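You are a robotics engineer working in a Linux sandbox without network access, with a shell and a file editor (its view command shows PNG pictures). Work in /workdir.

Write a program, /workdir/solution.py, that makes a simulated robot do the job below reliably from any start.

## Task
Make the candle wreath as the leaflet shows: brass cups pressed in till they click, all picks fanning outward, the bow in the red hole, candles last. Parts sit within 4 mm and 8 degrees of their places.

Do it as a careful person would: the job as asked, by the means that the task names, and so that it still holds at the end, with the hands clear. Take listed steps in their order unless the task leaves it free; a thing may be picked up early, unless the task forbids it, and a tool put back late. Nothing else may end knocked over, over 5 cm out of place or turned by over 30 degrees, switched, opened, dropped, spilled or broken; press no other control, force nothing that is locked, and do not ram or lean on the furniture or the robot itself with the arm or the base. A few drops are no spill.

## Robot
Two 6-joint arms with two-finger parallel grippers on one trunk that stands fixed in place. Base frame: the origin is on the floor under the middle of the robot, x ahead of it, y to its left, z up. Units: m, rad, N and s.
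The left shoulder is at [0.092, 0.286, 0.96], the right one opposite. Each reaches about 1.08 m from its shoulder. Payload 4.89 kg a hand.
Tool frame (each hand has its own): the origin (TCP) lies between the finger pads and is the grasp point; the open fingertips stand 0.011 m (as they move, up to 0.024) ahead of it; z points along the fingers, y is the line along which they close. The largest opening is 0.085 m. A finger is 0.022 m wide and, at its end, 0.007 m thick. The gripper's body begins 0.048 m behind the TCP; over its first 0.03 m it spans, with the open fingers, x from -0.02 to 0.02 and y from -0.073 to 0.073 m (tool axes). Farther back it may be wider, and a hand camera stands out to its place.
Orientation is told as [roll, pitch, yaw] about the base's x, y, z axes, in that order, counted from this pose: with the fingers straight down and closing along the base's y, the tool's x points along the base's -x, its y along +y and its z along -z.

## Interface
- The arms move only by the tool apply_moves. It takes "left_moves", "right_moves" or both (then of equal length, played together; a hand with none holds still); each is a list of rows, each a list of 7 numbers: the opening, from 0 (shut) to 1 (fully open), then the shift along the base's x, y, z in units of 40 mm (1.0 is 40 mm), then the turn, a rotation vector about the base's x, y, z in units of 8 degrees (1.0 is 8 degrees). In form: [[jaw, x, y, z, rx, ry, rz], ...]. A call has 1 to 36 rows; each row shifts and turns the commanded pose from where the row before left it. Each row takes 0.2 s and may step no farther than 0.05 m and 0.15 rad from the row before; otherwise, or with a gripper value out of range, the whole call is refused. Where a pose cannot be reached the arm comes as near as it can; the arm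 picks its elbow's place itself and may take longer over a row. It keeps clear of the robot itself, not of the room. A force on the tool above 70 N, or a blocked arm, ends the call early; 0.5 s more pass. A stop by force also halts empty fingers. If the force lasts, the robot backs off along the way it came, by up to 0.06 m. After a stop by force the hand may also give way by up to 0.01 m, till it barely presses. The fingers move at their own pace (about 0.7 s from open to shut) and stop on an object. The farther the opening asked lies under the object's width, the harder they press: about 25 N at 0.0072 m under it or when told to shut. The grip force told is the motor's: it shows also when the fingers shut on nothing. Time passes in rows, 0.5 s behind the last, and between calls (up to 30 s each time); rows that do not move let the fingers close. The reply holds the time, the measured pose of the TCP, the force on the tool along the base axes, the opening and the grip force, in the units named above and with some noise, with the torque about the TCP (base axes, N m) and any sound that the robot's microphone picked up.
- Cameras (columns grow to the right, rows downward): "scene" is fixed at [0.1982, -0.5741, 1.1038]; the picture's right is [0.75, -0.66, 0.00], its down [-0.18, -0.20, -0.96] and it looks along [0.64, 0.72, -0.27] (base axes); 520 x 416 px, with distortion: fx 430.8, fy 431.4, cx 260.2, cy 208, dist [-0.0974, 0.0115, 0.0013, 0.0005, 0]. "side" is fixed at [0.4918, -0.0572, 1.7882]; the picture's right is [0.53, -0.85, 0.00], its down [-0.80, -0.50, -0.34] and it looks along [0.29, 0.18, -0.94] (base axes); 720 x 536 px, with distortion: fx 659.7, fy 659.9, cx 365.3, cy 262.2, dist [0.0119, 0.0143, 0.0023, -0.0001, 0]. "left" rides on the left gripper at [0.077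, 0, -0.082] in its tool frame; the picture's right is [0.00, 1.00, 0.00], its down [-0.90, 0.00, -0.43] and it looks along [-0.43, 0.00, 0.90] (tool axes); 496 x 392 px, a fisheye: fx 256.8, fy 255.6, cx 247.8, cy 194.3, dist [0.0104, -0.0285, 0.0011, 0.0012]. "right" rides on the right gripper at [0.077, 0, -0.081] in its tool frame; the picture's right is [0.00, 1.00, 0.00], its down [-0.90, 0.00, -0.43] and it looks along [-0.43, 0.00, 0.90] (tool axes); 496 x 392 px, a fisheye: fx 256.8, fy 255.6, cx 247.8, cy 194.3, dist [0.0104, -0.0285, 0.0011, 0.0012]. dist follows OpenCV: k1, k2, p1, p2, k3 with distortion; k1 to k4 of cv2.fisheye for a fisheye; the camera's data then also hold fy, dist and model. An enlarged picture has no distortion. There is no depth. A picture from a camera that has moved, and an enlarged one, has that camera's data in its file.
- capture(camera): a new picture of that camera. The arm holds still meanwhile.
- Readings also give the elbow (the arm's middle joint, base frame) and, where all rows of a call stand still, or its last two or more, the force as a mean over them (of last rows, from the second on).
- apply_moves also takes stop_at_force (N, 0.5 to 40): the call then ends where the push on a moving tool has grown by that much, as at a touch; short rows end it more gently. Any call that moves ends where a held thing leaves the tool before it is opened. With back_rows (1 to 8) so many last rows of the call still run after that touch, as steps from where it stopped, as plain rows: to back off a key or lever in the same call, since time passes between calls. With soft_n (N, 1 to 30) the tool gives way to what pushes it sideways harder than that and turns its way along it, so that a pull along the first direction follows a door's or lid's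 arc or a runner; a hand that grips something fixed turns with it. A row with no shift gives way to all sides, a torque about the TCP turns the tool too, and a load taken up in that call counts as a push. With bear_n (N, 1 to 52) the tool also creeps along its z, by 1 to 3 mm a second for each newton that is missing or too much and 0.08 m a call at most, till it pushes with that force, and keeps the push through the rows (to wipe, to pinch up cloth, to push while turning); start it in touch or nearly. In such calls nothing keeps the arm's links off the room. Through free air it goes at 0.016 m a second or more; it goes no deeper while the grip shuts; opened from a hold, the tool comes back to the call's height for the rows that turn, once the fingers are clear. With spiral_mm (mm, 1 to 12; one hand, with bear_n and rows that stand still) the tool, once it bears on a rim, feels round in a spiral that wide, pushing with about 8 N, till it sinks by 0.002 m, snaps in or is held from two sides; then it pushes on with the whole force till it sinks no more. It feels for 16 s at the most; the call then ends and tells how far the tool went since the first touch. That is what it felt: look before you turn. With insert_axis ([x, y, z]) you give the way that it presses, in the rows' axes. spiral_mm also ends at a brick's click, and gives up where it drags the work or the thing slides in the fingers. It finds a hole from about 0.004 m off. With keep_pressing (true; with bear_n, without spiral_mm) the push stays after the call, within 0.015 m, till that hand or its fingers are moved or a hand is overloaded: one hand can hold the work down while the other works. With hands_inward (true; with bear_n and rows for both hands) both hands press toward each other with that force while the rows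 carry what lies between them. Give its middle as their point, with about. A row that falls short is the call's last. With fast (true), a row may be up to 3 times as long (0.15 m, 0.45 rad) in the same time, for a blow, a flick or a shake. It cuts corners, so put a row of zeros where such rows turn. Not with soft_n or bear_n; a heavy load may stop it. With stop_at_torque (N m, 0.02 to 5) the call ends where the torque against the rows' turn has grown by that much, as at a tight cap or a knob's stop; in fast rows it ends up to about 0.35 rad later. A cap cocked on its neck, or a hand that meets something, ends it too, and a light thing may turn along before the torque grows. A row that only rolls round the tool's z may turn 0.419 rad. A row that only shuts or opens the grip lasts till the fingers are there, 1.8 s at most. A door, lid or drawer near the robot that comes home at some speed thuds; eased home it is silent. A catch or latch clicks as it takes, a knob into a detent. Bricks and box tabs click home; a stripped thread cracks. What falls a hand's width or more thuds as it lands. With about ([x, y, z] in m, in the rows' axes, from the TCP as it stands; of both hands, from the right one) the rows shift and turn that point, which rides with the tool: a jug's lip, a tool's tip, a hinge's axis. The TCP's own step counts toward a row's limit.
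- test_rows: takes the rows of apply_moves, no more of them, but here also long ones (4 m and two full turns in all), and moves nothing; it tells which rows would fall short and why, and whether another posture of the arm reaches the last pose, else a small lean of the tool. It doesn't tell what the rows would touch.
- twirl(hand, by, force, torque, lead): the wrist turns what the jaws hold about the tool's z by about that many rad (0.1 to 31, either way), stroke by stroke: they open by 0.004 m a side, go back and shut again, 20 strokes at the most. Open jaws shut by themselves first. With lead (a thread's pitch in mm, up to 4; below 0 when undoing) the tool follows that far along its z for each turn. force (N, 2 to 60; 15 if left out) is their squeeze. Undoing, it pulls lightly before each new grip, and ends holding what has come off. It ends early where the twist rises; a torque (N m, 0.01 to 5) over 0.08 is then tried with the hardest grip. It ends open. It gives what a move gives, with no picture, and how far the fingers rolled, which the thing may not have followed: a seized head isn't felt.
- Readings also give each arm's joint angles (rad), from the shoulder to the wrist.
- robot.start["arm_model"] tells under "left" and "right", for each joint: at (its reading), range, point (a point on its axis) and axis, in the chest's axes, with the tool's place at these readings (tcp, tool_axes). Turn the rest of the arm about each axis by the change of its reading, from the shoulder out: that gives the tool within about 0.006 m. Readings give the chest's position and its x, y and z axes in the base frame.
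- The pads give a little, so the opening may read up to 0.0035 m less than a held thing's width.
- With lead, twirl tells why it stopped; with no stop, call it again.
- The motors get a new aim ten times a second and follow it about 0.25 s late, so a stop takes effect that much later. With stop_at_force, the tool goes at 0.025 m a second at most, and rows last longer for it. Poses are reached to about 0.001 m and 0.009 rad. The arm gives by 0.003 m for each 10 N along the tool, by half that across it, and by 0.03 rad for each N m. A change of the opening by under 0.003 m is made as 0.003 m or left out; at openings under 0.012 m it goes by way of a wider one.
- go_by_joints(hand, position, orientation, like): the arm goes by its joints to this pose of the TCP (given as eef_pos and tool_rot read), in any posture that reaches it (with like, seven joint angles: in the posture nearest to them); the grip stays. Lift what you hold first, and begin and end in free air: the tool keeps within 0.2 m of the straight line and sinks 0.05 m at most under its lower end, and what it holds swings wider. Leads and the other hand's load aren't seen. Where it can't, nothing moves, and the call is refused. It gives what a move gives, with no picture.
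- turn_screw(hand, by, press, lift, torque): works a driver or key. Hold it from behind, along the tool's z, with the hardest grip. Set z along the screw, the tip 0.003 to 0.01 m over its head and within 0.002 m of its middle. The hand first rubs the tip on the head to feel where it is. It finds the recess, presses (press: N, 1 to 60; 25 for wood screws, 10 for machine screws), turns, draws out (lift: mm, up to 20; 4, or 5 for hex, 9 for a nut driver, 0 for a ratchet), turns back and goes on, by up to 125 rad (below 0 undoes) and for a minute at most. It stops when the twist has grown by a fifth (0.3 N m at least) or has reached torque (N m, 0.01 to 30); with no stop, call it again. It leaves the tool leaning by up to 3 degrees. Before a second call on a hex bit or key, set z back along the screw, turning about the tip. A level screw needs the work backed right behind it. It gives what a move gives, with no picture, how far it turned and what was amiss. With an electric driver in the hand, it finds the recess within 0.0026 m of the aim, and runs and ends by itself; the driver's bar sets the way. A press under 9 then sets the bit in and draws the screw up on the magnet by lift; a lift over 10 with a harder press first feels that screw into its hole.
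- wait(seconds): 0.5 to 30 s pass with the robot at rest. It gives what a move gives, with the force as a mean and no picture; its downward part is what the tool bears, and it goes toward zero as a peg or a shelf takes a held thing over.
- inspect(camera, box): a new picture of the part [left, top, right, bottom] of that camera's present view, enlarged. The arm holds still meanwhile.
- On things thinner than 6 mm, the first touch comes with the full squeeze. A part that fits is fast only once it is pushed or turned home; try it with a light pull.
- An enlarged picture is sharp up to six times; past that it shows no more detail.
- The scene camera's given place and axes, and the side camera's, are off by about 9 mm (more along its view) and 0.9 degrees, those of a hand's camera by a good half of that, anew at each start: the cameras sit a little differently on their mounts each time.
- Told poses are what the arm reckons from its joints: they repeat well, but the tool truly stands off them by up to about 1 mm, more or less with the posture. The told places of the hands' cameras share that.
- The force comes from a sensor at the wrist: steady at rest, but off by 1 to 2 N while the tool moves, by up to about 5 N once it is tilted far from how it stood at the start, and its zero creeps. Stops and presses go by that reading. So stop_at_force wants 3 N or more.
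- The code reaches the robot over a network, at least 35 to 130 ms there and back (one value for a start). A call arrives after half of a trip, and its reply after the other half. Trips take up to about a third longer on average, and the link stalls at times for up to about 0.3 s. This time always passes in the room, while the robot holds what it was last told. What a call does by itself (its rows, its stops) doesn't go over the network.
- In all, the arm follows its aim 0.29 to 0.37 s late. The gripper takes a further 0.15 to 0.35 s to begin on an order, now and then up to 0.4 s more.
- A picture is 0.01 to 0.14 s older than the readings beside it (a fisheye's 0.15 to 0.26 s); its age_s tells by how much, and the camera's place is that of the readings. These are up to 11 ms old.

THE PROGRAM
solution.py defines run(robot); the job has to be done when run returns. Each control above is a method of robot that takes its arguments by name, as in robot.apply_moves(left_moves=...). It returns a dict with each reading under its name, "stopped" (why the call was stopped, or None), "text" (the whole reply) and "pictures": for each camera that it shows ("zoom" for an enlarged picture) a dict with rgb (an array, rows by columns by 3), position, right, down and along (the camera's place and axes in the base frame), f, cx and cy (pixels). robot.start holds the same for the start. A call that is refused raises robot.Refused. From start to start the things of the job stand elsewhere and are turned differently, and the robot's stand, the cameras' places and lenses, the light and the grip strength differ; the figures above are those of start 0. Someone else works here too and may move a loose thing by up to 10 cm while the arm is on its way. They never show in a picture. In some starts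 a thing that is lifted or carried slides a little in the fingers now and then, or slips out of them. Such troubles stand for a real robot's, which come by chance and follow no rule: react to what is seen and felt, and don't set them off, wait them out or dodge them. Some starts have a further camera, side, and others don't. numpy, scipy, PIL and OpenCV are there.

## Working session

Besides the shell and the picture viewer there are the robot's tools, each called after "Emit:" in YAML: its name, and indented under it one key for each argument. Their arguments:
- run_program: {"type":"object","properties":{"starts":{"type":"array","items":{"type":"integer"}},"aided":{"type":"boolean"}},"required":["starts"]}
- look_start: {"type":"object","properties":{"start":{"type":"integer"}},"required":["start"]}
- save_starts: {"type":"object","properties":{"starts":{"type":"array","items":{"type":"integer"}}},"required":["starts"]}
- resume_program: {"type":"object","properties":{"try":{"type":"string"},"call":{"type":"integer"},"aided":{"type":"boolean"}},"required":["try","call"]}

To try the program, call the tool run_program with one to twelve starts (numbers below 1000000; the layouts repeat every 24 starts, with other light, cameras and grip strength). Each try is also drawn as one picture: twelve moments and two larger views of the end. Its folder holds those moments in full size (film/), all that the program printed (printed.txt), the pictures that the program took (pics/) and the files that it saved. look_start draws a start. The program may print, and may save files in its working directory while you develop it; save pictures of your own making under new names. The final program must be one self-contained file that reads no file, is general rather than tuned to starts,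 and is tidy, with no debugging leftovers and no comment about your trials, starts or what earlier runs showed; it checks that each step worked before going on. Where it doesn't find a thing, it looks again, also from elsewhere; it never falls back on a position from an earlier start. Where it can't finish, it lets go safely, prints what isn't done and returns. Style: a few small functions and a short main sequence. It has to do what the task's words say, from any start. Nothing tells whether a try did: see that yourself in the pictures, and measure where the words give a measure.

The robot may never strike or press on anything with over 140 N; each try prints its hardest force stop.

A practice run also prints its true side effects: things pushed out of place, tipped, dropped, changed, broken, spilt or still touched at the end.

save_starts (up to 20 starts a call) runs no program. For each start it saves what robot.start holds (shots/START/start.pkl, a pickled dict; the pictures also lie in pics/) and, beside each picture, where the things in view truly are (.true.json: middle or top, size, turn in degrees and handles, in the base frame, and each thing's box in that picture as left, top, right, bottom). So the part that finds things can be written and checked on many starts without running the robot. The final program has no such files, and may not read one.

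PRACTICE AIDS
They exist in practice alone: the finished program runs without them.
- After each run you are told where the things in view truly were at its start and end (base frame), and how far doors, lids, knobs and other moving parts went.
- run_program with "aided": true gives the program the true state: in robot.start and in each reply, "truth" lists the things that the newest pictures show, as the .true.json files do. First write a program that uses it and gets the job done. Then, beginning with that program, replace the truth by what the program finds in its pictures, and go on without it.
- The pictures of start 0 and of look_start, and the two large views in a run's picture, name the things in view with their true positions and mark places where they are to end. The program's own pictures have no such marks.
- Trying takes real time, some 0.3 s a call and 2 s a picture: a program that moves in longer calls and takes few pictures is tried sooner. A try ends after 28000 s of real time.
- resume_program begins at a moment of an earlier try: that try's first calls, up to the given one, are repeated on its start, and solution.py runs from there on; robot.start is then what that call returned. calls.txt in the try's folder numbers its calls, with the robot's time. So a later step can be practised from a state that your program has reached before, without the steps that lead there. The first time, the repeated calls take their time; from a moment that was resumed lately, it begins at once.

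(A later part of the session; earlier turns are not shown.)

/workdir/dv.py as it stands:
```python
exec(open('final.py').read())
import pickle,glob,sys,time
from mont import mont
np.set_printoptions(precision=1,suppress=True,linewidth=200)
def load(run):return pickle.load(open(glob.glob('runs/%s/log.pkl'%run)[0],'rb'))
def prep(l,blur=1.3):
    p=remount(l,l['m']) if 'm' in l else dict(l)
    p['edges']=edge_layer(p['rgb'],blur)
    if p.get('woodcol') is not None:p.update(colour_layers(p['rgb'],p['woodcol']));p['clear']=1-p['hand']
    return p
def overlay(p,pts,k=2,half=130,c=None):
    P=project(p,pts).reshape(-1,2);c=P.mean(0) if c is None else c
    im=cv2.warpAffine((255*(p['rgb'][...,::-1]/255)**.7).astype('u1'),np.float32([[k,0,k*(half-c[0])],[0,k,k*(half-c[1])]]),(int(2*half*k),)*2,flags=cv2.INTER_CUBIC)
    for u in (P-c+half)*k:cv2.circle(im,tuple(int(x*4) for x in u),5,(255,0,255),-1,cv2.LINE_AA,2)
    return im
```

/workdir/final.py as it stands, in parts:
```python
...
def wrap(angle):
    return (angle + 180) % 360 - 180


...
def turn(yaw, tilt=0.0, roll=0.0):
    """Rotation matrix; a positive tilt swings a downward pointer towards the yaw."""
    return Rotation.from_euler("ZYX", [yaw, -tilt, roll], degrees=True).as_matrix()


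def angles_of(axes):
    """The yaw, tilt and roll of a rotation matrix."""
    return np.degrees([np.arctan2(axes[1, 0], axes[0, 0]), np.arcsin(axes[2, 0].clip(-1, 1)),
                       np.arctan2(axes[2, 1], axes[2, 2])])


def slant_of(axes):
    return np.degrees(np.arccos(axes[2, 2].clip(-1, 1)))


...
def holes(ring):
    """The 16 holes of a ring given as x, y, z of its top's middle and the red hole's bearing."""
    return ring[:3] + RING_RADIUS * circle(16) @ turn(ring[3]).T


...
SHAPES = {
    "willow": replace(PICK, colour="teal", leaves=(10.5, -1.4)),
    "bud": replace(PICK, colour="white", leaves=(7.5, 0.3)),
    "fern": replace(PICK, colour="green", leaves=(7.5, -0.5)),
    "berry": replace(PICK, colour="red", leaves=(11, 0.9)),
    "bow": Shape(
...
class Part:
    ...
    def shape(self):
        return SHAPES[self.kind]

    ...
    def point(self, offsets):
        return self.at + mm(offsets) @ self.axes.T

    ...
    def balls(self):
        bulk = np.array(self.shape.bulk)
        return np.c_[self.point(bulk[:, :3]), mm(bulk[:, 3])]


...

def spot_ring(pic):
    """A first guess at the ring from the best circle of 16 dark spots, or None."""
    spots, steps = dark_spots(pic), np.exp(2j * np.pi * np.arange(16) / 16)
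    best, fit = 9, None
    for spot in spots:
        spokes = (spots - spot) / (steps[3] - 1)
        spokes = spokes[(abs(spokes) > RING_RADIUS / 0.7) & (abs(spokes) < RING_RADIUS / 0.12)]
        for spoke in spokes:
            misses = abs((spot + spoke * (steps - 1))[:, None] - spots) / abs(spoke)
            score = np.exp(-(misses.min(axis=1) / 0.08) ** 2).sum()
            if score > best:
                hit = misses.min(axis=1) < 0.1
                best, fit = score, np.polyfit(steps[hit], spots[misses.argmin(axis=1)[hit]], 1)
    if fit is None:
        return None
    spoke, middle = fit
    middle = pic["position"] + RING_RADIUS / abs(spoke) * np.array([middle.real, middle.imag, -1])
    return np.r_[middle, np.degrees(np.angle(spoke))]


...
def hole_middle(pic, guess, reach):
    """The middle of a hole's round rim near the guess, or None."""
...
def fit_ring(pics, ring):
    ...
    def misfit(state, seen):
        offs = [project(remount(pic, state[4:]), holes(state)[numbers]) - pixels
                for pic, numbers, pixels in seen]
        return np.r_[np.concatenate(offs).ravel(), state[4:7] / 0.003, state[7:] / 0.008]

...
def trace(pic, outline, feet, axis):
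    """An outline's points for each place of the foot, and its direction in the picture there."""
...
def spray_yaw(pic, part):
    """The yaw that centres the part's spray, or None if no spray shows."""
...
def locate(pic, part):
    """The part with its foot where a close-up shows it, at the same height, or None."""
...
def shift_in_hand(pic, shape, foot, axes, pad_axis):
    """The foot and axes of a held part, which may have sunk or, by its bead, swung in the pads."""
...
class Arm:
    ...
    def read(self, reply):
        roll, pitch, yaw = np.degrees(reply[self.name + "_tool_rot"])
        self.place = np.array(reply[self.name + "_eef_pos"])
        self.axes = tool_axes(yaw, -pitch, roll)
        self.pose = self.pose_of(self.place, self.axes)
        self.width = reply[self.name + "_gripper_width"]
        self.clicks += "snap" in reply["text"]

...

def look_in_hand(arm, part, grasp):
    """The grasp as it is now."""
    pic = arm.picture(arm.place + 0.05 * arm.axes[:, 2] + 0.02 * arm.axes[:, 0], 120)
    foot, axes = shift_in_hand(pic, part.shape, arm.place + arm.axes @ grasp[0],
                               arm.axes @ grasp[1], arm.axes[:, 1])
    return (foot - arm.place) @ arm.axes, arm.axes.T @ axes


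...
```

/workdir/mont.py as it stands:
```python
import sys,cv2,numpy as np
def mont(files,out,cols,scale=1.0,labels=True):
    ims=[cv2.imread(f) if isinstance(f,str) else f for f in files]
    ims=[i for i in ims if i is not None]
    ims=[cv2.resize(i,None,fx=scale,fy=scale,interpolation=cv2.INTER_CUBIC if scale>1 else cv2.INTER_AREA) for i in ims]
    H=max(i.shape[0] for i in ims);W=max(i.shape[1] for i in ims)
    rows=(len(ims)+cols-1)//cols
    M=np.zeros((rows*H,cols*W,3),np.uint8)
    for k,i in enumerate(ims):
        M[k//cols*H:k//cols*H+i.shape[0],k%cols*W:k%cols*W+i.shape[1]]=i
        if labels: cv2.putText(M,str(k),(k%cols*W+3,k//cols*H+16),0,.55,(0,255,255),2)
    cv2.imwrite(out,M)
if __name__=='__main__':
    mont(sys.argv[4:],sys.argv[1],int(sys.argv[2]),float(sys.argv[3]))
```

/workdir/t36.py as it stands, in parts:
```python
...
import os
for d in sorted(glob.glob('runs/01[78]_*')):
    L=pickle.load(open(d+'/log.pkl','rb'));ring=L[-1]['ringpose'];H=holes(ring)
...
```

Emit:
run_program:
  starts: [14,19]
  aided: true

```text
start 14: the program ran to its end; ended at 472 s after 322 calls; force stops 0; side effects: none; picture: runs/019_start14/film.png
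truly, at the start (base frame, m): dinner candle middle [0.925, -0.149, 0.79], turned -90.0 degrees; dinner candle middle [0.925, -0.2, 0.79], turned -90.0 degrees; dinner candle middle [0.925, -0.251, 0.79], turned -90.0 degrees; willow pick middle [0.835, 0.376, 0.769], turned 90.0 degrees; willow pick middle [0.833, -0.325, 0.769], turned -90.0 degrees; willow pick middle [0.671, 0.375, 0.769], turned 90.0 degrees; bud pick middle [0.67, -0.326, 0.769], turned -90.0 degrees; bud pick middle [0.67, -0.205, 0.769], turned -90.0 degrees; bud pick middle [0.752, 0.255, 0.769], turned 90.0 degrees; fern pick middle [0.752, -0.206, 0.769], turned -90.0 degrees; fern pick middle [0.752, -0.325, 0.769], turned -90.0 degrees; fern pick middle [0.67, 0.256, 0.769], turned 90.0 degrees; berry pick middle [0.833, -0.206, 0.769], turned -90.0 degrees; berry pick middle [0.753, 0.376, 0.769], turned 90.0 degrees; berry pick middle [0.835, 0.256, 0.769], turned 90.0 degrees; bow pick middle [0.925, -0.336, 0.777], turned -90.0 degrees
truly, at the end (base frame, m): dinner candle middle [0.925, -0.149, 0.79], turned -90.0 degrees; dinner candle middle [0.925, -0.2, 0.79], turned -90.0 degrees; dinner candle middle [0.925, -0.251, 0.79], turned -90.0 degrees; willow pick middle [0.919, 0.076, 0.773], turned 26.0 degrees; willow pick middle [0.799, -0.104, 0.773], turned -90.0 degrees; willow pick middle [0.708, 0.116, 0.773], turned 135.0 degrees; bud pick middle [0.891, 0.116, 0.773], turned 45.0 degrees; bud pick middle [0.85, -0.094, 0.773], turned -67.0 degrees; bud pick middle [0.681, 0.076, 0.773], turned 155.0 degrees; fern pick middle [0.892, -0.066, 0.773], turned -45.0 degrees; fern pick middle [0.682, -0.027, 0.773], turned -153.0 degrees; fern pick middle [0.85, 0.144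, 0.774], turned 67.0 degrees; berry pick middle [0.709, -0.066, 0.773], turned -136.0 degrees; berry pick middle [0.919, -0.025, 0.773], turned -23.0 degrees; berry pick middle [0.8, 0.154, 0.773], turned 91.0 degrees; bow pick middle [0.672, 0.025, 0.781], turned -179.0 degrees
willow 4 lean -3 in 3.5 rel 0 F 2.7 2.7 | t3 z51 | t5 z51 | t8 z42 | t8 z42
willow 9 lean 0 in 3.5 rel -10 F 1.8 -0.5 | t1 z50 | t2 z51 | t8 z42 | t8 z42
willow 14 lean -3 in 2 rel 0 F 3.3 1.6 | t4 z50 | t5 z50 | t9 z41 | t9 z41
bud 5 lean -3 in 3.5 rel -0 F 2.3 1.6 | t3 z51 | t6 z51 | t7 z44 | t7 z44
bud 10 lean 0 in 2 rel -0 F 1.5 -1.5 | t5 z45 | t4 z46 | t8 z42 | t8 z42
bud 15 lean -3 in 2 rel -41 F 3.8 0.8 | t4 z51 | t7 z51 | t4 z48 | t7 z43
fern 6 lean 3 in 2 rel 40 F 3.7 -0.2 | t3 z47 | t2 z49 | t8 z42 | t10 z40
fern 11 lean -3 in 0 rel -40 F -0.9 -0.2 | t3 z51 | t3 z51 | t7 z43 | t7 z43
fern 1 lean 3 in 2 rel 30 F 2.2 1.8 | t3 z47 | t3 z48 | t7 z43 | t7 z43
berry 7 lean 3 in 2 rel 0 F 2.1 0.5 | t6 z45 | t4 z47 | t7 z43 | t7 z43
berry 12 lean 3 in 0 rel -10 F -0.6 -0.3 | t3 z47 | t3 z47 | t8 z43 | t8 z43
berry 2 lean 3 in 3.5 rel 40 F 3.1 2.2 | t3 z48 | t1 z50 | t8 z42 | t8 z42
bow 0 lean 3 in 3.5 rel 180 F 3.5 -0.1 | t3 z48 | t1 z49 | t6 z44 | t6 z44
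The wreath is finished.

start 19: the program ran to its end; ended at 510 s after 347 calls; force stops 0; side effects: none; picture: runs/019_start19/film.png
truly, at the start (base frame, m): dinner candle middle [0.925, -0.149, 0.79], turned -90.0 degrees; dinner candle middle [0.925, -0.2, 0.79], turned -90.0 degrees; dinner candle middle [0.925, -0.251, 0.79], turned -90.0 degrees; willow pick middle [0.835, 0.376, 0.769], turned 90.0 degrees; willow pick middle [0.833, -0.325, 0.769], turned -90.0 degrees; willow pick middle [0.671, 0.375, 0.769], turned 90.0 degrees; bud pick middle [0.67, -0.326, 0.769], turned -90.0 degrees; bud pick middle [0.67, -0.205, 0.769], turned -90.0 degrees; bud pick middle [0.752, 0.255, 0.769], turned 90.0 degrees; fern pick middle [0.752, -0.206, 0.769], turned -90.0 degrees; fern pick middle [0.752, -0.325, 0.769], turned -90.0 degrees; fern pick middle [0.67, 0.256, 0.769], turned 90.0 degrees; berry pick middle [0.833, -0.206, 0.769], turned -90.0 degrees; berry pick middle [0.753, 0.376, 0.769], turned 90.0 degrees; berry pick middle [0.835, 0.256, 0.769], turned 90.0 degrees; bow pick middle [0.925, -0.336, 0.777], turned -90.0 degrees
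truly, at the end (base frame, m): dinner candle middle [0.925, -0.149, 0.79], turned -90.0 degrees; dinner candle middle [0.925, -0.2, 0.79], turned -90.0 degrees; dinner candle middle [0.925, -0.251, 0.79], turned -90.0 degrees; willow pick middle [0.921, 0.07, 0.773], turned 15.0 degrees; willow pick middle [0.798, -0.104, 0.773], turned -92.0 degrees; willow pick middle [0.709, 0.117, 0.773], turned 135.0 degrees; bud pick middle [0.849, -0.094, 0.773], turned -68.0 degrees; bud pick middle [0.68, 0.073, 0.773], turned 161.0 degrees; bud pick middle [0.892, 0.116, 0.773], turned 45.0 degrees; fern pick middle [0.682, -0.026, 0.773], turned -155.0 degrees; fern pick middle [0.892, -0.066, 0.773], turned -45.0 degrees; fern pick middle [0.849, 0.144, 0.773], turned 69.0 degrees; berry pick middle [0.708, -0.066, 0.773], turned -136.0 degrees; berry pick middle [0.919, -0.025, 0.773], turned -22.0 degrees; berry pick middle [0.801, 0.154, 0.773], turned 89.0 degrees; bow pick middle [0.672, 0.025, 0.781], turned -179.0 degrees
willow 4 lean 0 in 0 rel 10 F -1.6 0.4 | t0 z51 | t1 z51 | t8 z43 | t8 z43
willow 9 lean -3 in 3.5 rel -10 F 4.4 -0.7 | t4 z50 | t9 z50 | t9 z42 | t9 z42
willow 14 lean -3 in 0 rel -0 F -2.6 -0.4 | t3 z50 | t2 z51 | t8 z42 | t8 z42
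43 SHIFT bud [-4.  2.  2.] 8
bud 5 lean 3 in 0 rel 39 F 0.9 -0.1 | t4 z46 | t4 z46 | t7 z43 | t7 z43
bud 10 lean -3 in 3.5 rel -40 F 6.1 0.6 | t2 z50 | t5 z50 | t8 z42 | t10 z40
57 SHIFT bud [-0. -1.  3.] 1
bud 15 lean 0 in 3.5 rel 40 F 2.3 1.1 | t2 z49 | t1 z50 | t6 z44 | t6 z44
179 again bud t8 s0.66 c2 -> 15
64 SHIFT bud [-1.  2. -0.] 5
bud 15 lean 0 in 3.5 rel -40 F 5.2 1.4 | t2 z49 | t2 z50 | t7 z42 | t7 z42
fern 6 lean -3 in 3.5 rel 41 F 2.0 0.0 | t3 z51 | t5 z51 | t8 z43 | t9 z41
fern 11 lean -3 in 3.5 rel -41 F 5.5 -0.1 | t2 z51 | t3 z51 | t4 z47 | t7 z43
fern 1 lean 3 in 0 rel 29 F -0.6 1.8 | t3 z48 | t3 z48 | t8 z42 | t8 z42
berry 7 lean -3 in 3.5 rel -41 F 6.8 0.1 | t2 z51 | t6 z51 | t2 z49 | t8 z42
berry 12 lean 0 in 0 rel 0 F 0.7 -0.6 | t2 z51 | t2 z51 | t8 z42 | t8 z42
berry 2 lean -3 in 3.5 rel 41 F 6.2 2.3 | t3 z51 | t6 z51 | t3 z48 | t8 z42
bow 0 lean 0 in 3.5 rel 180 F 9.5 2.9 | t0 z51 | t1 z51 | t6 z44 | t6 z44
The wreath is finished.
```

```bash
cd /workdir && cat > t37.py <<'E'
from dv import *
E=[]
for d in sorted(glob.glob('runs/01[789]_*')):
    L=pickle.load(open(d+'/log.pkl','rb'));txt=open(d+'/log.txt').read()
    for i,l in enumerate(L):
        if l['tag'][:2]!=['measure','fit'] or L[i-1]['tag'][:2]==['measure','fit']:continue
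        g=l['cur']['plan']['goal']
        if not SHAPES[g['kind']].spray:continue
        part=Part(g['kind'],g['at'],g['yaw'],g['hole']);pic=prep(l)
        seen=locate(prep(L[i+1]) if part.kind=='bow' else pic,part)
        if seen is None:print('none',d,i);continue
        c=part.point([30,0,10]);t=min(l['truth'],key=lambda t:np.linalg.norm(np.array(t['centre'])-c))
        mid=replace(part,at=(part.at+seen.at)/2)
        ys=[spray_yaw(pic,p) for p in(seen,mid,part)]
        if None in ys:print('noyaw',d,i);continue
        off=wrap(t['yaw']-180-22.5*part.hole)
        E.append((list(SHAPES).index(part.kind),off,*[wrap(y-t['yaw']) for y in ys],*((seen.at-part.at)@turn(part.yaw)*1e3)[:2]))
E=np.array(E)
for k in range(5):
    e=E[E[:,0]==k];print(list(SHAPES)[k],len(e),'mean',e[:,1:].mean(0),'sd',e[:,1:].std(0),'max',abs(e[:,1:]).max(0))
print(E[abs(E[:,1])>4])
E
python3 t37.py
```

```text
willow 27 mean [1.1 0.1 0.1 0.2 1.4 0.1] sd [2.2 0.4 0.4 0.8 0.6 0.8] max [5.5 1.1 1.1 1.8 3.2 1.7]
bud 28 mean [-0.1  0.1  0.  -0.1  1.  -0.1] sd [2.5 0.4 0.6 1.1 0.6 1.1] max [7.5 0.9 1.2 2.8 2.2 3. ]
fern 27 mean [ 0.3 -0.4 -0.1  0.1  1.2  0.4] sd [2.4 0.9 0.6 0.8 0.6 0.9] max [5.5 2.5 1.1 1.8 2.6 2.8]
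berry 27 mean [-1.   0.1 -0.  -0.1  1.3 -0.1] sd [1.7 0.5 0.4 0.8 0.5 0.9] max [4.5 1.2 1.1 2.1 2.6 2. ]
bow 9 mean [-0.2  2.1  1.1  0.1  0.3 -1.6] sd [2.1 1.1 0.7 0.6 0.4 0.7] max [6.  3.8 2.3 1.  1.  2.4]
[[ 0.   4.5  0.2  0.3  0.6  0.7  0.4]
 [ 0.   4.5  0.1 -0.3 -0.7  1.4 -0.7]
 [ 0.   4.5  0.2  0.  -0.1  1.1 -0.1]
 [ 2.   5.5 -0.2 -0.   0.1  0.5  0.3]
 [ 0.   4.5 -0.3 -0.   0.3  0.8  0.5]
 [ 3.  -4.5  0.5 -0.1 -0.6  0.2 -0.9]
 [ 4.  -6.   2.4  0.8 -0.6  0.8 -2.2]
 [ 0.   5.5 -0.1 -0.3 -0.2  0.9 -0. ]
 [ 0.   4.5  0.7  0.4  0.1  1.1 -0.5]
 [ 1.  -7.5 -0.6  0.7  2.  -0.1  2.4]]
```

```bash
cd /workdir && cat > t38.py <<'E'
from dv import *
def tru(l,kind):
    return min([t for t in l['truth'] if kind in t['name']],key=lambda t:np.linalg.norm(np.array(t['centre'])-l['p']))
ims=[]
for run,idx in(('018_start18',(28,29,30,32)),('018_start12',(55,56,57,31))):
    L=load(run)
    for i in idx:
        l=L[i];pic=prep(l);kind=l['cur']['part']['kind'];g=l['cur']['take'];sh=SHAPES[kind]
        foot,axes=l['p']+l['R']@g[0],l['R']@g[1]
        f,a=shift_in_hand(pic,sh,foot,axes,l['R'][:,1])
        t=tru(l,kind);P=Part(kind,f,lie=a);P0=Part(kind,foot,lie=axes)
        print(run,i,'truth',t['centre'],t['yaw'],t['tilt'],t['foot_top_z'],'| est',(P.point([31,0,11.5])*1e3).round(1),'yaw %.1f slant %.1f'%(angles_of(a)[0],slant_of(a)),'| nominal',(P0.point([31,0,11.5])*1e3).round(1),'%.1f %.1f'%(angles_of(axes)[0],slant_of(axes)))
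        pts,_=trace(pic,sh.ends,f[None],a[:,2]);ims.append(overlay(pic,pts,2,90))
mont(ims,'v/a.png',4,.9)
E
python3 t38.py
```

```text
018_start18 28 truth [0.796, -0.093, 0.807] -93.0 24 [0.765, 0.848] | est [792.4 -89.7 809.6] yaw -94.0 slant 30.5 | nominal [ 800.4 -100.   820.4] -89.8 0.4
018_start18 29 truth [0.805, -0.104, 0.806] -89.0 10 [0.776, 0.836] | est [ 801.  -100.8  808.3] yaw -90.0 slant 5.5 | nominal [ 803.8 -104.7  821.6] -93.9 30.1
018_start18 30 truth [0.805, -0.106, 0.804] -89.0 6 [0.775, 0.833] | est [ 802.2 -103.   805.9] yaw -89.8 slant 0.4 | nominal [ 805.7 -108.   819.5] -92.5 24.7
018_start18 32 truth [0.804, -0.101, 0.803] -89.0 4 [0.774, 0.832] | est [802.5 -98.9 805.8] yaw -89.8 slant 1.2 | nominal [ 805.4 -103.3  817.6] -91.9 22.1
018_start12 55 truth [0.915, -0.027, 0.822] -27.0 5 [0.793, 0.851] | est [915.8 -26.5 822.1] yaw -26.9 slant 5.0 | nominal [915.7 -28.4 819.9] -27.0 0.2
018_start12 56 truth [0.915, -0.029, 0.802] -28.0 0 [0.776, 0.827] | est [915.6 -29.  801.5] yaw -26.9 slant 0.1 | nominal [915.5 -30.7 800.1] -26.8 5.0
018_start12 57 truth [0.915, -0.031, 0.805] -28.0 0 [0.779, 0.83] | est [915.6 -31.2 804.5] yaw -26.9 slant 0.0 | nominal [915.3 -33.  803.1] -26.8 5.0
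018_start12 31 truth [0.914, 0.074, 0.824] 24.0 3 [0.797, 0.851] | est [914.5  73.2 823.2] yaw 26.3 slant 2.9 | nominal [915.4  72.6 820.5] 26.2 0.2
```

View /workdir/v/a.png

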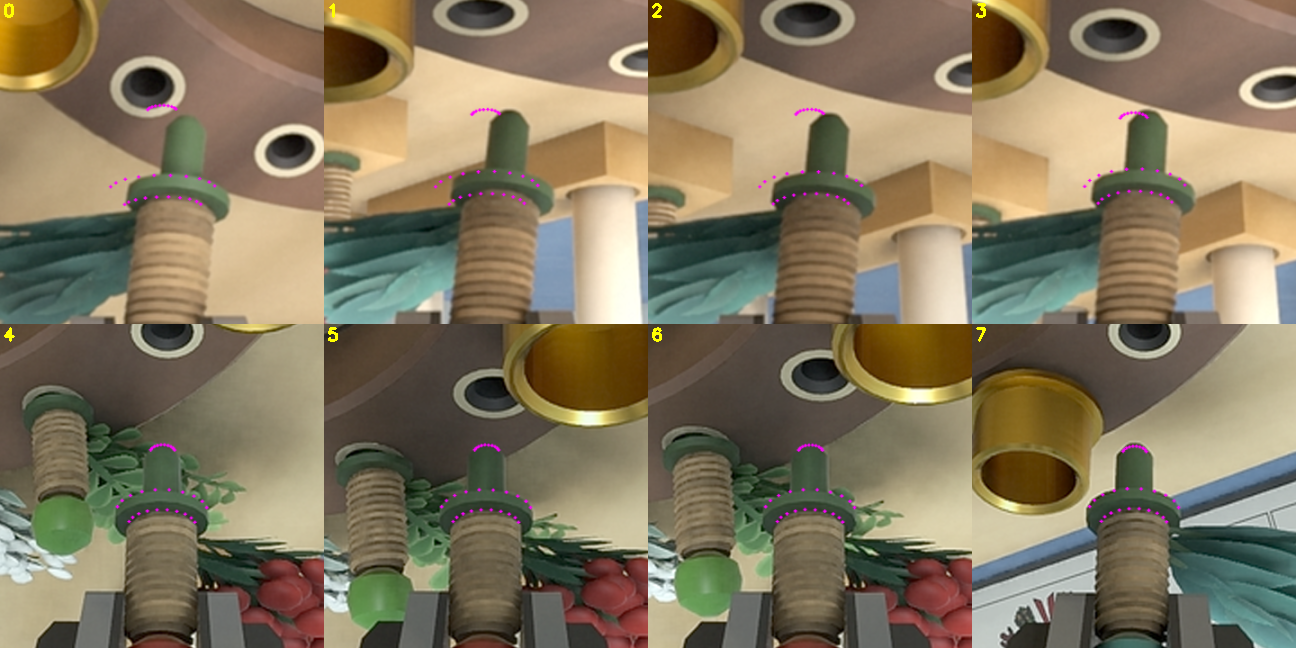

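```bash
cd /workdir && for d in runs/01[789]_*; do echo $d; grep -h "^fit_ring" $d/log.txt | cut -c1-150; done; python3 - <<'E'
from dv import *
for d in sorted(glob.glob('runs/01[789]_*')):
    L=pickle.load(open(d+'/log.pkl','rb'))
    for a in('left','right'):
        r=[l['ringpose'] for l in L if l['arm']==a][-1];print(d[5:],a,(r[:3]*1e3).round(1),round(wrap(r[3]-180),2),end=' | ')
    print()
E
grep -c "seat -> False" runs/01[789]_*/log.txt
```

```text
runs/017_start13
fit_ring -> [[0.801, 0.025, 0.764, 45.057] [0.004, 0.0, 0.002, -0.002, -0.001, 0.006]] (1.4s)
fit_ring -> [[0.8, 0.026, 0.765, -134.888] [-0.0, 0.004, 0.008, -0.006, 0.012, 0.009]] (1.3s)
runs/017_start14
fit_ring -> [[0.801, 0.026, 0.765, 67.828] [0.001, -0.001, 0.001, 0.003, 0.002, -0.004]] (1.4s)
fit_ring -> [[0.799, 0.026, 0.764, -111.978] [0.003, -0.002, 0.003, -0.002, 0.004, 0.001]] (1.3s)
runs/017_start16
fit_ring -> [[0.799, 0.026, 0.766, 112.595] [-0.002, 0.011, -0.008, -0.005, 0.001, -0.007]] (1.5s)
fit_ring -> [[0.8, 0.024, 0.765, -134.728] [-0.006, -0.001, 0.011, 0.003, 0.016, -0.002]] (1.3s)
runs/017_start19
fit_ring -> [[0.799, 0.025, 0.766, -67.555] [-0.0, 0.002, 0.0, -0.006, 0.009, 0.006]] (1.4s)
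fit_ring -> [[0.8, 0.024, 0.765, 179.911] [-0.004, 0.001, 0.009, 0.002, 0.01, 0.0]] (1.3s)
runs/018_start1
fit_ring -> [[0.8, 0.074, 0.766, 135.01] [-0.003, 0.002, -0.003, -0.001, 0.009, 0.002]] (1.3s)
fit_ring -> [[0.8, 0.075, 0.766, 157.317] [0.005, -0.002, -0.004, 0.001, -0.002, -0.004]] (1.4s)
fit_ring -> None (0.6s)
runs/018_start12
fit_ring -> [[0.8, 0.023, 0.765, 156.954] [0.002, -0.001, -0.018, 0.001, -0.001, -0.002]] (1.3s)
fit_ring -> [[0.8, 0.025, 0.765, -89.922] [-0.003, -0.003, -0.005, -0.004, -0.002, 0.003]] (1.4s)
runs/018_start18
fit_ring -> [[0.801, 0.025, 0.766, 0.164] [0.005, -0.006, -0.016, 0.005, 0.003, 0.009]] (1.4s)
fit_ring -> [[0.8, 0.026, 0.765, 0.205] [-0.004, -0.001, 0.004, 0.006, 0.007, -0.001]] (1.4s)
runs/019_start14
fit_ring -> [[0.801, 0.026, 0.765, 67.828] [0.001, -0.001, 0.001, 0.003, 0.002, -0.004]] (1.2s)
fit_ring -> [[0.799, 0.026, 0.765, -112.042] [0.003, -0.002, 0.002, -0.004, 0.004, 0.0]] (1.2s)
runs/019_start19
fit_ring -> [[0.799, 0.025, 0.766, -67.844] [0.0, 0.002, -0.0, -0.007, 0.006, 0.01]] (1.2s)
fit_ring -> [[0.8, 0.024, 0.765, 22.124] [-0.003, 0.001, 0.009, 0.002, 0.005, 0.005]] (1.2s)
017_start13 left [801.5  24.6 764.3] 0.06 | 017_start13 right [799.9  25.6 764.7] 0.11 | 
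017_start14 left [801.1  25.8 765.2] 0.33 | 017_start14 right [799.1  26.1 763.8] 0.52 | 
017_start16 left [798.7  25.6 765.7] 0.1 | 017_start16 right [799.7  24.3 764.8] 0.27 | 
017_start19 left [798.7  25.4 765.8] -0.06 | 017_start19 right [800.3  24.2 764.6] -0.09 | 
018_start1 left [799.8  73.6 766. ] 0.01 | 018_start1 right [800.3  75.  765.7] -0.18 | 
018_start12 left [800.   23.4 764.7] -0.55 | 018_start12 right [800.4  25.4 765. ] 0.08 | 
018_start18 left [801.4  24.5 766. ] 0.16 | 018_start18 right [800.   25.6 765.4] 0.21 | 
019_start14 left [801.1  25.8 765.2] 0.33 | 019_start14 right [799.2  25.8 764.6] 0.46 | 
019_start19 left [798.8  25.3 766.3] -0.34 | 019_start19 right [800.1  24.5 764.9] -0.38 | 
runs/017_start13/log.txt:0
runs/017_start14/log.txt:0
runs/017_start16/log.txt:0
runs/017_start19/log.txt:0
runs/018_start1/log.txt:0
runs/018_start12/log.txt:2
runs/018_start18/log.txt:4
runs/019_start14/log.txt:2
runs/019_start19/log.txt:3
```

```bash
cd /workdir && cat t35.py t33.py; cat src/z_drop.py; cat > t39.py <<'E'
from dv import *
import re
src=open('final.py').read()
runs=sorted(glob.glob('runs/01[578]_*'))
data=[]
for d in runs:
    L=pickle.load(open(d+'/log.pkl','rb'))
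    for a in('left','right'):
        P=[l for l in L[:14] if l['arm']==a and l.get('woodcol') is None]
        data.append((d,a,P))
pickle.dump(data,open('cal.pkl','wb'));print([(len(P)) for _,_,P in data]);print([l['tag'][:2] for l in data[0][2]],[l['tag'][:2] for l in data[-1][2]],data[0][2][1].keys())
E
python3 t39.py
```

```text
from dv import *
from types import SimpleNamespace as NS
st=pickle.load(open('runs/016_start4/replies.pkl','rb'))[0][1]
C=pickle.load(open('drops.pkl','rb'));R=pickle.load(open('found.pkl','rb'))
for i in eval(sys.argv[1]):
    c=C[i];k=c['kind'];arms=[Arm(NS(start=st),n) for n in('left','right')]
    for a in arms:a.ring=c['pics'][0]['ringpose']
    others=[Part(p['kind'],p['at'],p['yaw'],0 if p['in_ring'] else None) for p in c['parts']]
    f0=pickle.load(open('runs/%s/log.pkl'%c['run'],'rb'))[-1]['cur']['find_parts'] if i==0 or C[i-1]['run']!=c['run'] or 'f0' not in dir() else f0
    A=R[i][1]
    if not SHAPES[k].spray:A=turn(np.degrees(np.arctan2(A[1,2],A[0,2])),-slant_of(A))
    part=Part(k,R[i][0],lie=A);b=Bench(arms,others+[part],rack_balls([NS(at=p['at']) for p in f0],arms[0].ring[2]))
    hole=[h for h in dict(LEAFLET)[k] if k=='candle' or all(np.linalg.norm((o.at-holes(b.ring)[h])[:2])>.01 for o in others)][0]
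    t=time.time();p=plan_move(b,arms,part,hole)
    print(i,k,'t%.0f'%slant_of(A),p.arm.name[0],'c%.1f'%p.cost,*((p.pose[3:].round(),p.goal.hole,round(slant_of(p.goal.axes)),put_pose(p.arm,grasp_of(part,p.pose[:3],tool_axes(*p.pose[3:])),p.goal)[3:].round()) if p.goal else ''),'%.0fs'%(time.time()-t),flush=True)
import os;os.environ['OMP_NUM_THREADS']=os.environ['OPENBLAS_NUM_THREADS']='1'
from dv import *
from multiprocessing import Pool
C=pickle.load(open('drops.pkl','rb'));R=pickle.load(open('found.pkl','rb'));cv2.setNumThreads(1)
def one(i):
    c=C[i];pics=[prep(l,.9) for l in c['pics']];k=c['kind']
    others=[Part(p['kind'],p['at'],p['yaw'],0 if p['in_ring'] else None) for p in c['parts']]
    others+=[Part(C[d]['kind'],R[d][0],lie=R[d][1]) for d in range(i) if C[d]['run']==c['run'] and d in R]
    r=find_loose(pics,k,c['point'],0.16,pics[0]['ringpose'],others)
    if r is None:return '%d none'%i
    f,A=r.at,r.axes;t=c['truth'];cen=f+A@mm({'bow':(30,0,20.5),'candle':(0,0,49),'cup':(0,0,5)}.get(k,(32,0,12.5)));tl=np.degrees(np.arccos(A[2,2]))
    e=np.linalg.norm(cen-t['centre'])*1e3 if t else 0
    return '%d %s %.2f '%(i,k[:3],r.score)+('t%.0f'%tl if not t else 't%+.0f y%+.0f e%.0f'%(tl-t['tilt'],wrap(r.yaw-t['yaw'])*(k!='candle'),e))
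print(' | '.join(Pool(2).map(one,eval(sys.argv[1]) if len(sys.argv)>1 else [i for i in range(len(C)) if i not in(5,7,23,36)],1)))
import os
RNG=np.random.default_rng(int.from_bytes(os.urandom(4),'little'))
class Dropped(Exception):pass
def drop(arm,part,pose):
    lift, start = 0.105 if part.kind in ("bow", "candle") else 0.075, arm.goal
    rows=arm.rows_to(raised(start,0.02),0.02)+arm.rows_to(raised(start,lift+.006),0.02);n=len(rows)
    arm.goal=raised(pose,lift);rows+=arm.rows_to(arm.goal,0.04)
    k=int(RNG.integers(n-3,len(rows)+1))
    rows=[[0 if i<k else 0.55,*map(float,r)] for i,r in enumerate(rows+[[0]*6]*3)][:k+3][:36]
    r=arm.robot.apply_moves(**{arm.name+'_moves':rows});arm.read(r);arm.aim=arm.pose.copy();arm.goal=arm.pose.copy()
    arm.go(opening=0.05,rest=4)
def look_round(arm,point):
    bearing=arm.stretch(point,tool_axes(0))[1]
    return [arm.picture() for yaw,tilt in((-130,10),(-65,15),(0,-10),(0,25),(65,15),(130,10)) if arm.face(point,bearing+yaw,tilt,0.25)]
_c=carry
def carry(arm,part,pose):
    if RNG.random()<{'cup':.7,'bow':1,'candle':.7}.get(part.kind,.45) and not part.in_ring:
        drop(arm,part,pose);raise Dropped(arm,part)
    return _c(arm,part,pose)
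_ds=do_step
def do_step(arms,parts,steps):
    if steps[0][0]=='candle' and not any(p.kind=='cup' and p.in_ring and np.linalg.norm(p.at-holes(arms[0].ring)[steps[0][1][0]])<.01 for p in parts):RNG_=1
    try:_ds(arms,parts,steps)
    except Dropped as d:
        arm,part=d.args;parts.remove(part);pt=np.r_[arm.place[:2],arm.ring[2]]
        arm.travel(raised(arm.pose,0.05),opening=FULL_OPEN)
        CUR['drop']=dict(kind=part.kind,point=pt,parts=[dict(vars(p)) for p in parts],id=arm.robot.n)
        look_round(arm,pt);CUR.pop('drop');arm.park()
    except Trouble as t:
        print('SKIP',steps[0],t)
        for a in arms:withdraw(a)
        c=CUR['choose'];parts[:]=[p for p in parts if p.in_ring or p.kind!=c['kind'] or np.linalg.norm(p.at-c['at'])>0.02]
def survey2(arms,wanted):raise Trouble('gone')
_sv=survey
def survey(arms,wanted):
    return _sv(arms,wanted) if len(wanted)==19 else survey2(arms,wanted)
[5, 5, 5, 5, 5, 5, 5, 5, 5, 5, 5, 5, 5, 5, 5, 5, 5, 5, 5, 5, 5, 5, 5, 5, 5, 5, 5, 5, 5, 5, 5, 5, 5, 5]
[['calibrate', 'run'], ['calibrate', 'run'], ['calibrate', 'run'], ['calibrate', 'run'], ['calibrate', 'run']] [['sight_ring', 'calibrate'], ['sight_ring', 'calibrate'], ['sight_ring', 'calibrate'], ['sight_ring', 'calibrate'], ['sight_ring', 'calibrate']] dict_keys(['position', 'right', 'down', 'along', 'f', 'cx', 'cy', 'age_s', 'rgb', 'arm', 'p', 'R', 'tag', 'ringpose', 'woodcol', 'truth', 't', 'n', 'cur', 'w'])
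```

```bash
cd /workdir && cat > t40.py <<'E'
from dv import *
data=pickle.load(open('cal.pkl','rb'))
src=open('final.py').read()
def variant(prior):
    g={};exec(src.replace("state[4:7] / 0.003",'state[4:7] / %r'%(prior,)),g);return g
for prior in([.003]*3,[.003,.003,.008],[.004,.004,.012]):
    g=variant(prior);E=[];M=[]
    for d,a,P in data:
        r,m=g['fit_ring'](P[1:],g['spot_ring'](P[0]))
        ty=min((.125,.075,.025,-.025),key=lambda y:abs(y-r[1]))
        E.append([(r[0]-.8)*1e3,(r[1]-ty)*1e3,(r[2]-.765)*1e3,wrap(16*r[3])/16]);M.append(m*1e3)
    E=np.array(E);print(prior,E.mean(0).round(2).tolist(),E.std(0).round(2).tolist(),abs(E).max(0).round(2).tolist(),np.std(M,0))
E
python3 t40.py
```

```text
[0.003, 0.003, 0.003] [0.0, 0.03, 0.02, 0.07] [0.91, 0.88, 0.66, 0.2] [1.7, 2.23, 1.57, 0.55] [3.8 4.2 7.7 4.6 6.  4.7]
[0.003, 0.003, 0.008] [0.0, 0.03, 0.02, 0.07] [0.91, 0.88, 0.67, 0.21] [1.7, 2.23, 1.54, 0.55] [3.8 4.2 7.7 4.6 6.  4.7]
[0.004, 0.004, 0.012] [0.0, 0.03, 0.02, 0.07] [0.91, 0.88, 0.67, 0.21] [1.7, 2.23, 1.55, 0.56] [3.9 4.2 7.7 4.6 6.1 4.7]
```

```bash
cd /workdir && cat > t41.py <<'E'
from dv import *
R=[]
for d in sorted(glob.glob('runs/01[78]_*')):
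    L=pickle.load(open(d+'/log.pkl','rb'));n=miss=0
    for i,l in enumerate(L):
        if l['tag'][:2]!=['look_in_hand','insert'] or L[i-1]['tag'][:2]==['look_in_hand','insert']:continue
        g=l['cur']['plan']['goal'];kind=g['kind'];pic=prep(l)
        h=hole_middle(pic,g['at'],0.004)
        if kind=='candle':continue
        n+=1
        if h is None:print(d[5:],'nohole',kind,g['hole']);continue
        if kind=='cup':continue
        gr=l['cur']['take'];foot,axes=l['p']+l['R']@gr[0],l['R']@gr[1]
        t=min([t for t in l['truth'] if kind in t['name']],key=lambda t:np.linalg.norm(np.array(t['centre'])-l['p']))
        if t['tilt']>2:continue
        ty=min((.125,.075,.025,-.025),key=lambda y:abs(y-l['ringpose'][1]))
        true=holes(np.array([.8,ty,.765,180]))[g['hole']];T=turn(g['yaw'])
        e=(np.array(t['centre'])-foot)@T*1e3
        R.append((list(SHAPES).index(kind),*e[:2],*((g['at']-true)@T*1e3)[:2],*((h-true)@T*1e3)[:2]))
R=np.array(R)
for k in range(5):
    m=R[:,0]==k;R[m,1:3]-=R[m,1:3].mean(0)
print(len(R),'arm',R[:,1:3].std(0))
for n,s in(('ring',R[:,3:5]),('seen',R[:,5:7]),('mean',(R[:,3:5]+R[:,5:7])/2)):
    e=s+R[:,1:3];print(n,e.mean(0).round(2).tolist(),e.std(0).round(2).tolist(),np.sort(np.linalg.norm(e,axis=1))[-6:])
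E
python3 t41.py
```

```text
017_start14 nohole bow 0
017_start16 nohole bow 0
018_start12 nohole bow 0
78 arm [0.9 0.9]
ring [-0.08, 0.17] [0.89, 1.1] [2.4 2.7 2.8 2.9 3.2 3.4]
seen [0.04, -0.04] [0.88, 1.02] [2.4 2.4 2.5 2.6 3.2 3.3]
mean [-0.02, 0.07] [0.87, 1.01] [2.4 2.5 2.5 2.6 3.3 3.3]
```

```bash
cd /workdir && cat > t42.py <<'E'
from dv import *
C=pickle.load(open('drops.pkl','rb'));R=pickle.load(open('found.pkl','rb'))
ims=[]
for i in eval(sys.argv[1]):
    c=C[i];f,A=R[i][:2];P=Part(c['kind'],f,lie=A)
    print(i,c['kind'],'foot',((f-c['pics'][0]['ringpose'][:3])*1e3).round(),'axis',A[:,2].round(2).tolist(),'spray',A[:,0].round(2).tolist(),'low %.1f'%(((P.balls[:,2]-P.balls[:,3]).min()-.741)*1e3))
    for j in(2,4):
        ims.append(overlay(c['pics'][min(j,len(c['pics'])-1)],P.balls[:,:3],2.2,70))
mont(ims,'v/a.png',4,1)
E
python3 t42.py "[6,30,32,11,21,35]"
```

```text
6 bow foot [  79. -244.  -16.] axis [-0.93, 0.38, 0.04] spray [-0.27, -0.73, 0.63] low -0.3
30 fern foot [ -42. -182.   -5.] axis [-0.16, 0.93, -0.33] spray [0.98, 0.18, 0.02] low -6.3
32 berry foot [ 21. 154.  10.] axis [-0.25, -0.37, -0.9] spray [0.92, 0.2, -0.34] low -8.1
11 willow foot [   5. -213.    3.] axis [-0.96, 0.28, -0.04] spray [-0.25, -0.91, -0.32] low -14.6
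21 bow foot [  82. -203.  -16.] axis [0.55, -0.5, 0.67] spray [-0.71, -0.7, 0.06] low -10.6
35 bow foot [  21. -162.   23.] axis [0.23, 0.46, -0.86] spray [-0.83, 0.55, 0.07] low -11.8
```

View /workdir/v/a.png

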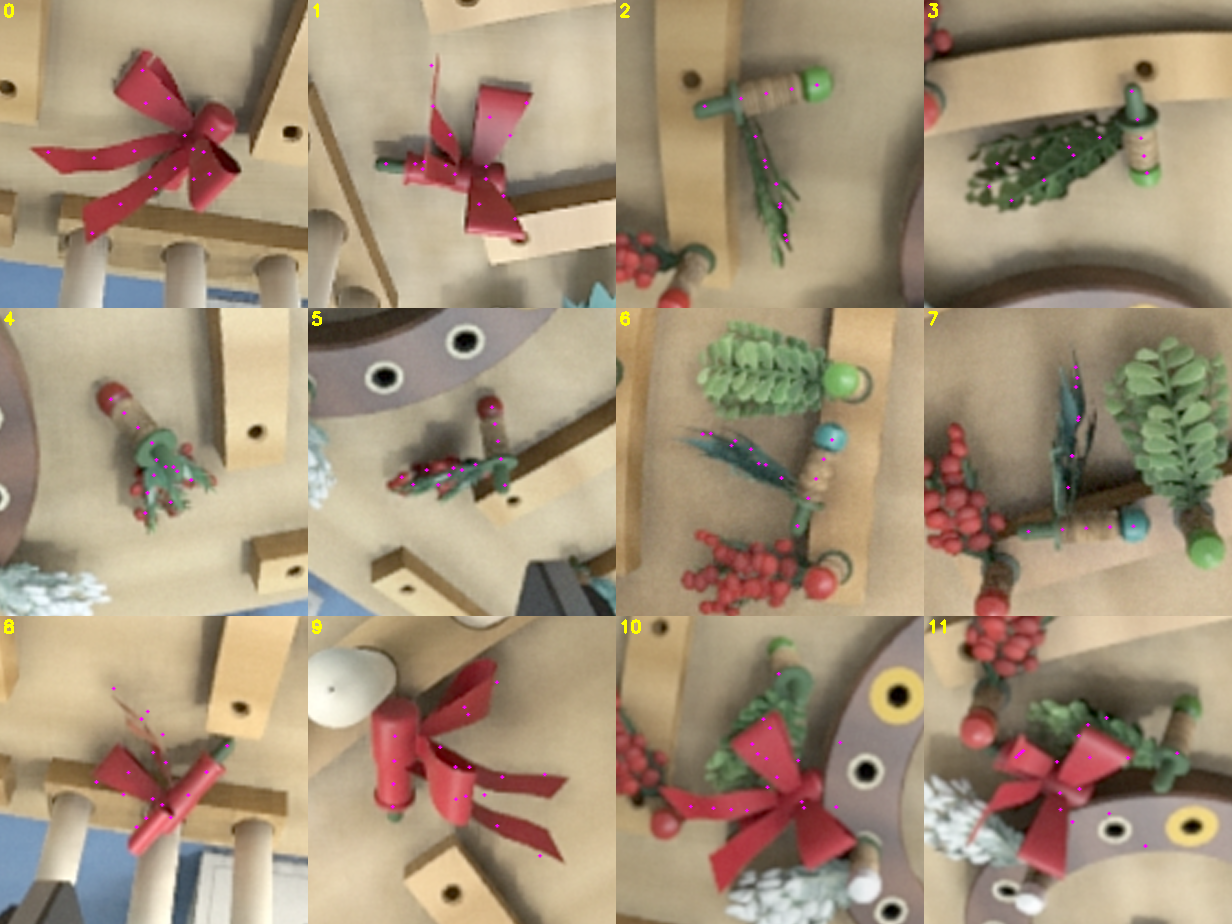

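```bash
cd /workdir && cat > t43.py <<'E'
from dv import *
S=[]
for d in sorted(glob.glob('runs/01[789]_*')):
    L=pickle.load(open(d+'/log.pkl','rb'))
    for i,l in enumerate(L):
        if l['tag'][0]=='measure' and L[i-1]['tag'][0]=='measure' and L[i-1]['tag'][1]==l['tag'][1] and l['cur']['choose']['kind']=='bow':
            ring=l['ringpose'];ty=min((.125,.075,.025,-.025),key=lambda y:abs(y-ring[1]));off=ring[:3]-[.8,ty,.765]
            if l['tag'][1]=='fit':P=Part('bow',holes(ring)[0],ring[3],0)
            else:P=Part('bow',np.array([.925,ty-.33,.759])+off,-90)
            S.append((l,P))
pickle.dump([(l,vars(P)) for l,P in S],open('bow.pkl','wb'))
ims=[]
for l,P in S:
    pic=prep(l);s=locate(pic,P);print(P.hole,((s.at-P.at)@turn(P.yaw)*1e3).round(1)[:2],round(s.score,2),end=' | ')
    if len(ims)<4:ims.append(overlay(pic,trace(pic,P.shape.outline,P.at[None],P.axes[:,2])[0],3,90))
mont(ims,'v/a.png',4,.6)
E
python3 t43.py
```

```text
None [0.3 0.6] 0.67 | 0 [-0.  -1.1] 0.58 | None [0.4 1. ] 0.68 | 0 [-0.3 -2.1] 0.64 | None [0.  0.1] 0.62 | 0 [ 0.2 -2.4] 0.59 | None [0.1 0.1] 0.7 | 0 [ 0.2 -0.7] 0.64 | None [-0.1  0.6] 0.69 | 0 [ 0.4 -0.7] 0.63 | None [ 0.3 -0.1] 0.67 | 0 [ 0.8 -2.2] 0.66 | None [-0. -0.] 0.65 | 0 [ 1.  -1.9] 0.62 | None [0.1 0.6] 0.68 | 0 [ 0.3 -2.3] 0.62 | None [0.5 0.3] 0.69 | 0 [ 0.5 -0.5] 0.65 | 
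```

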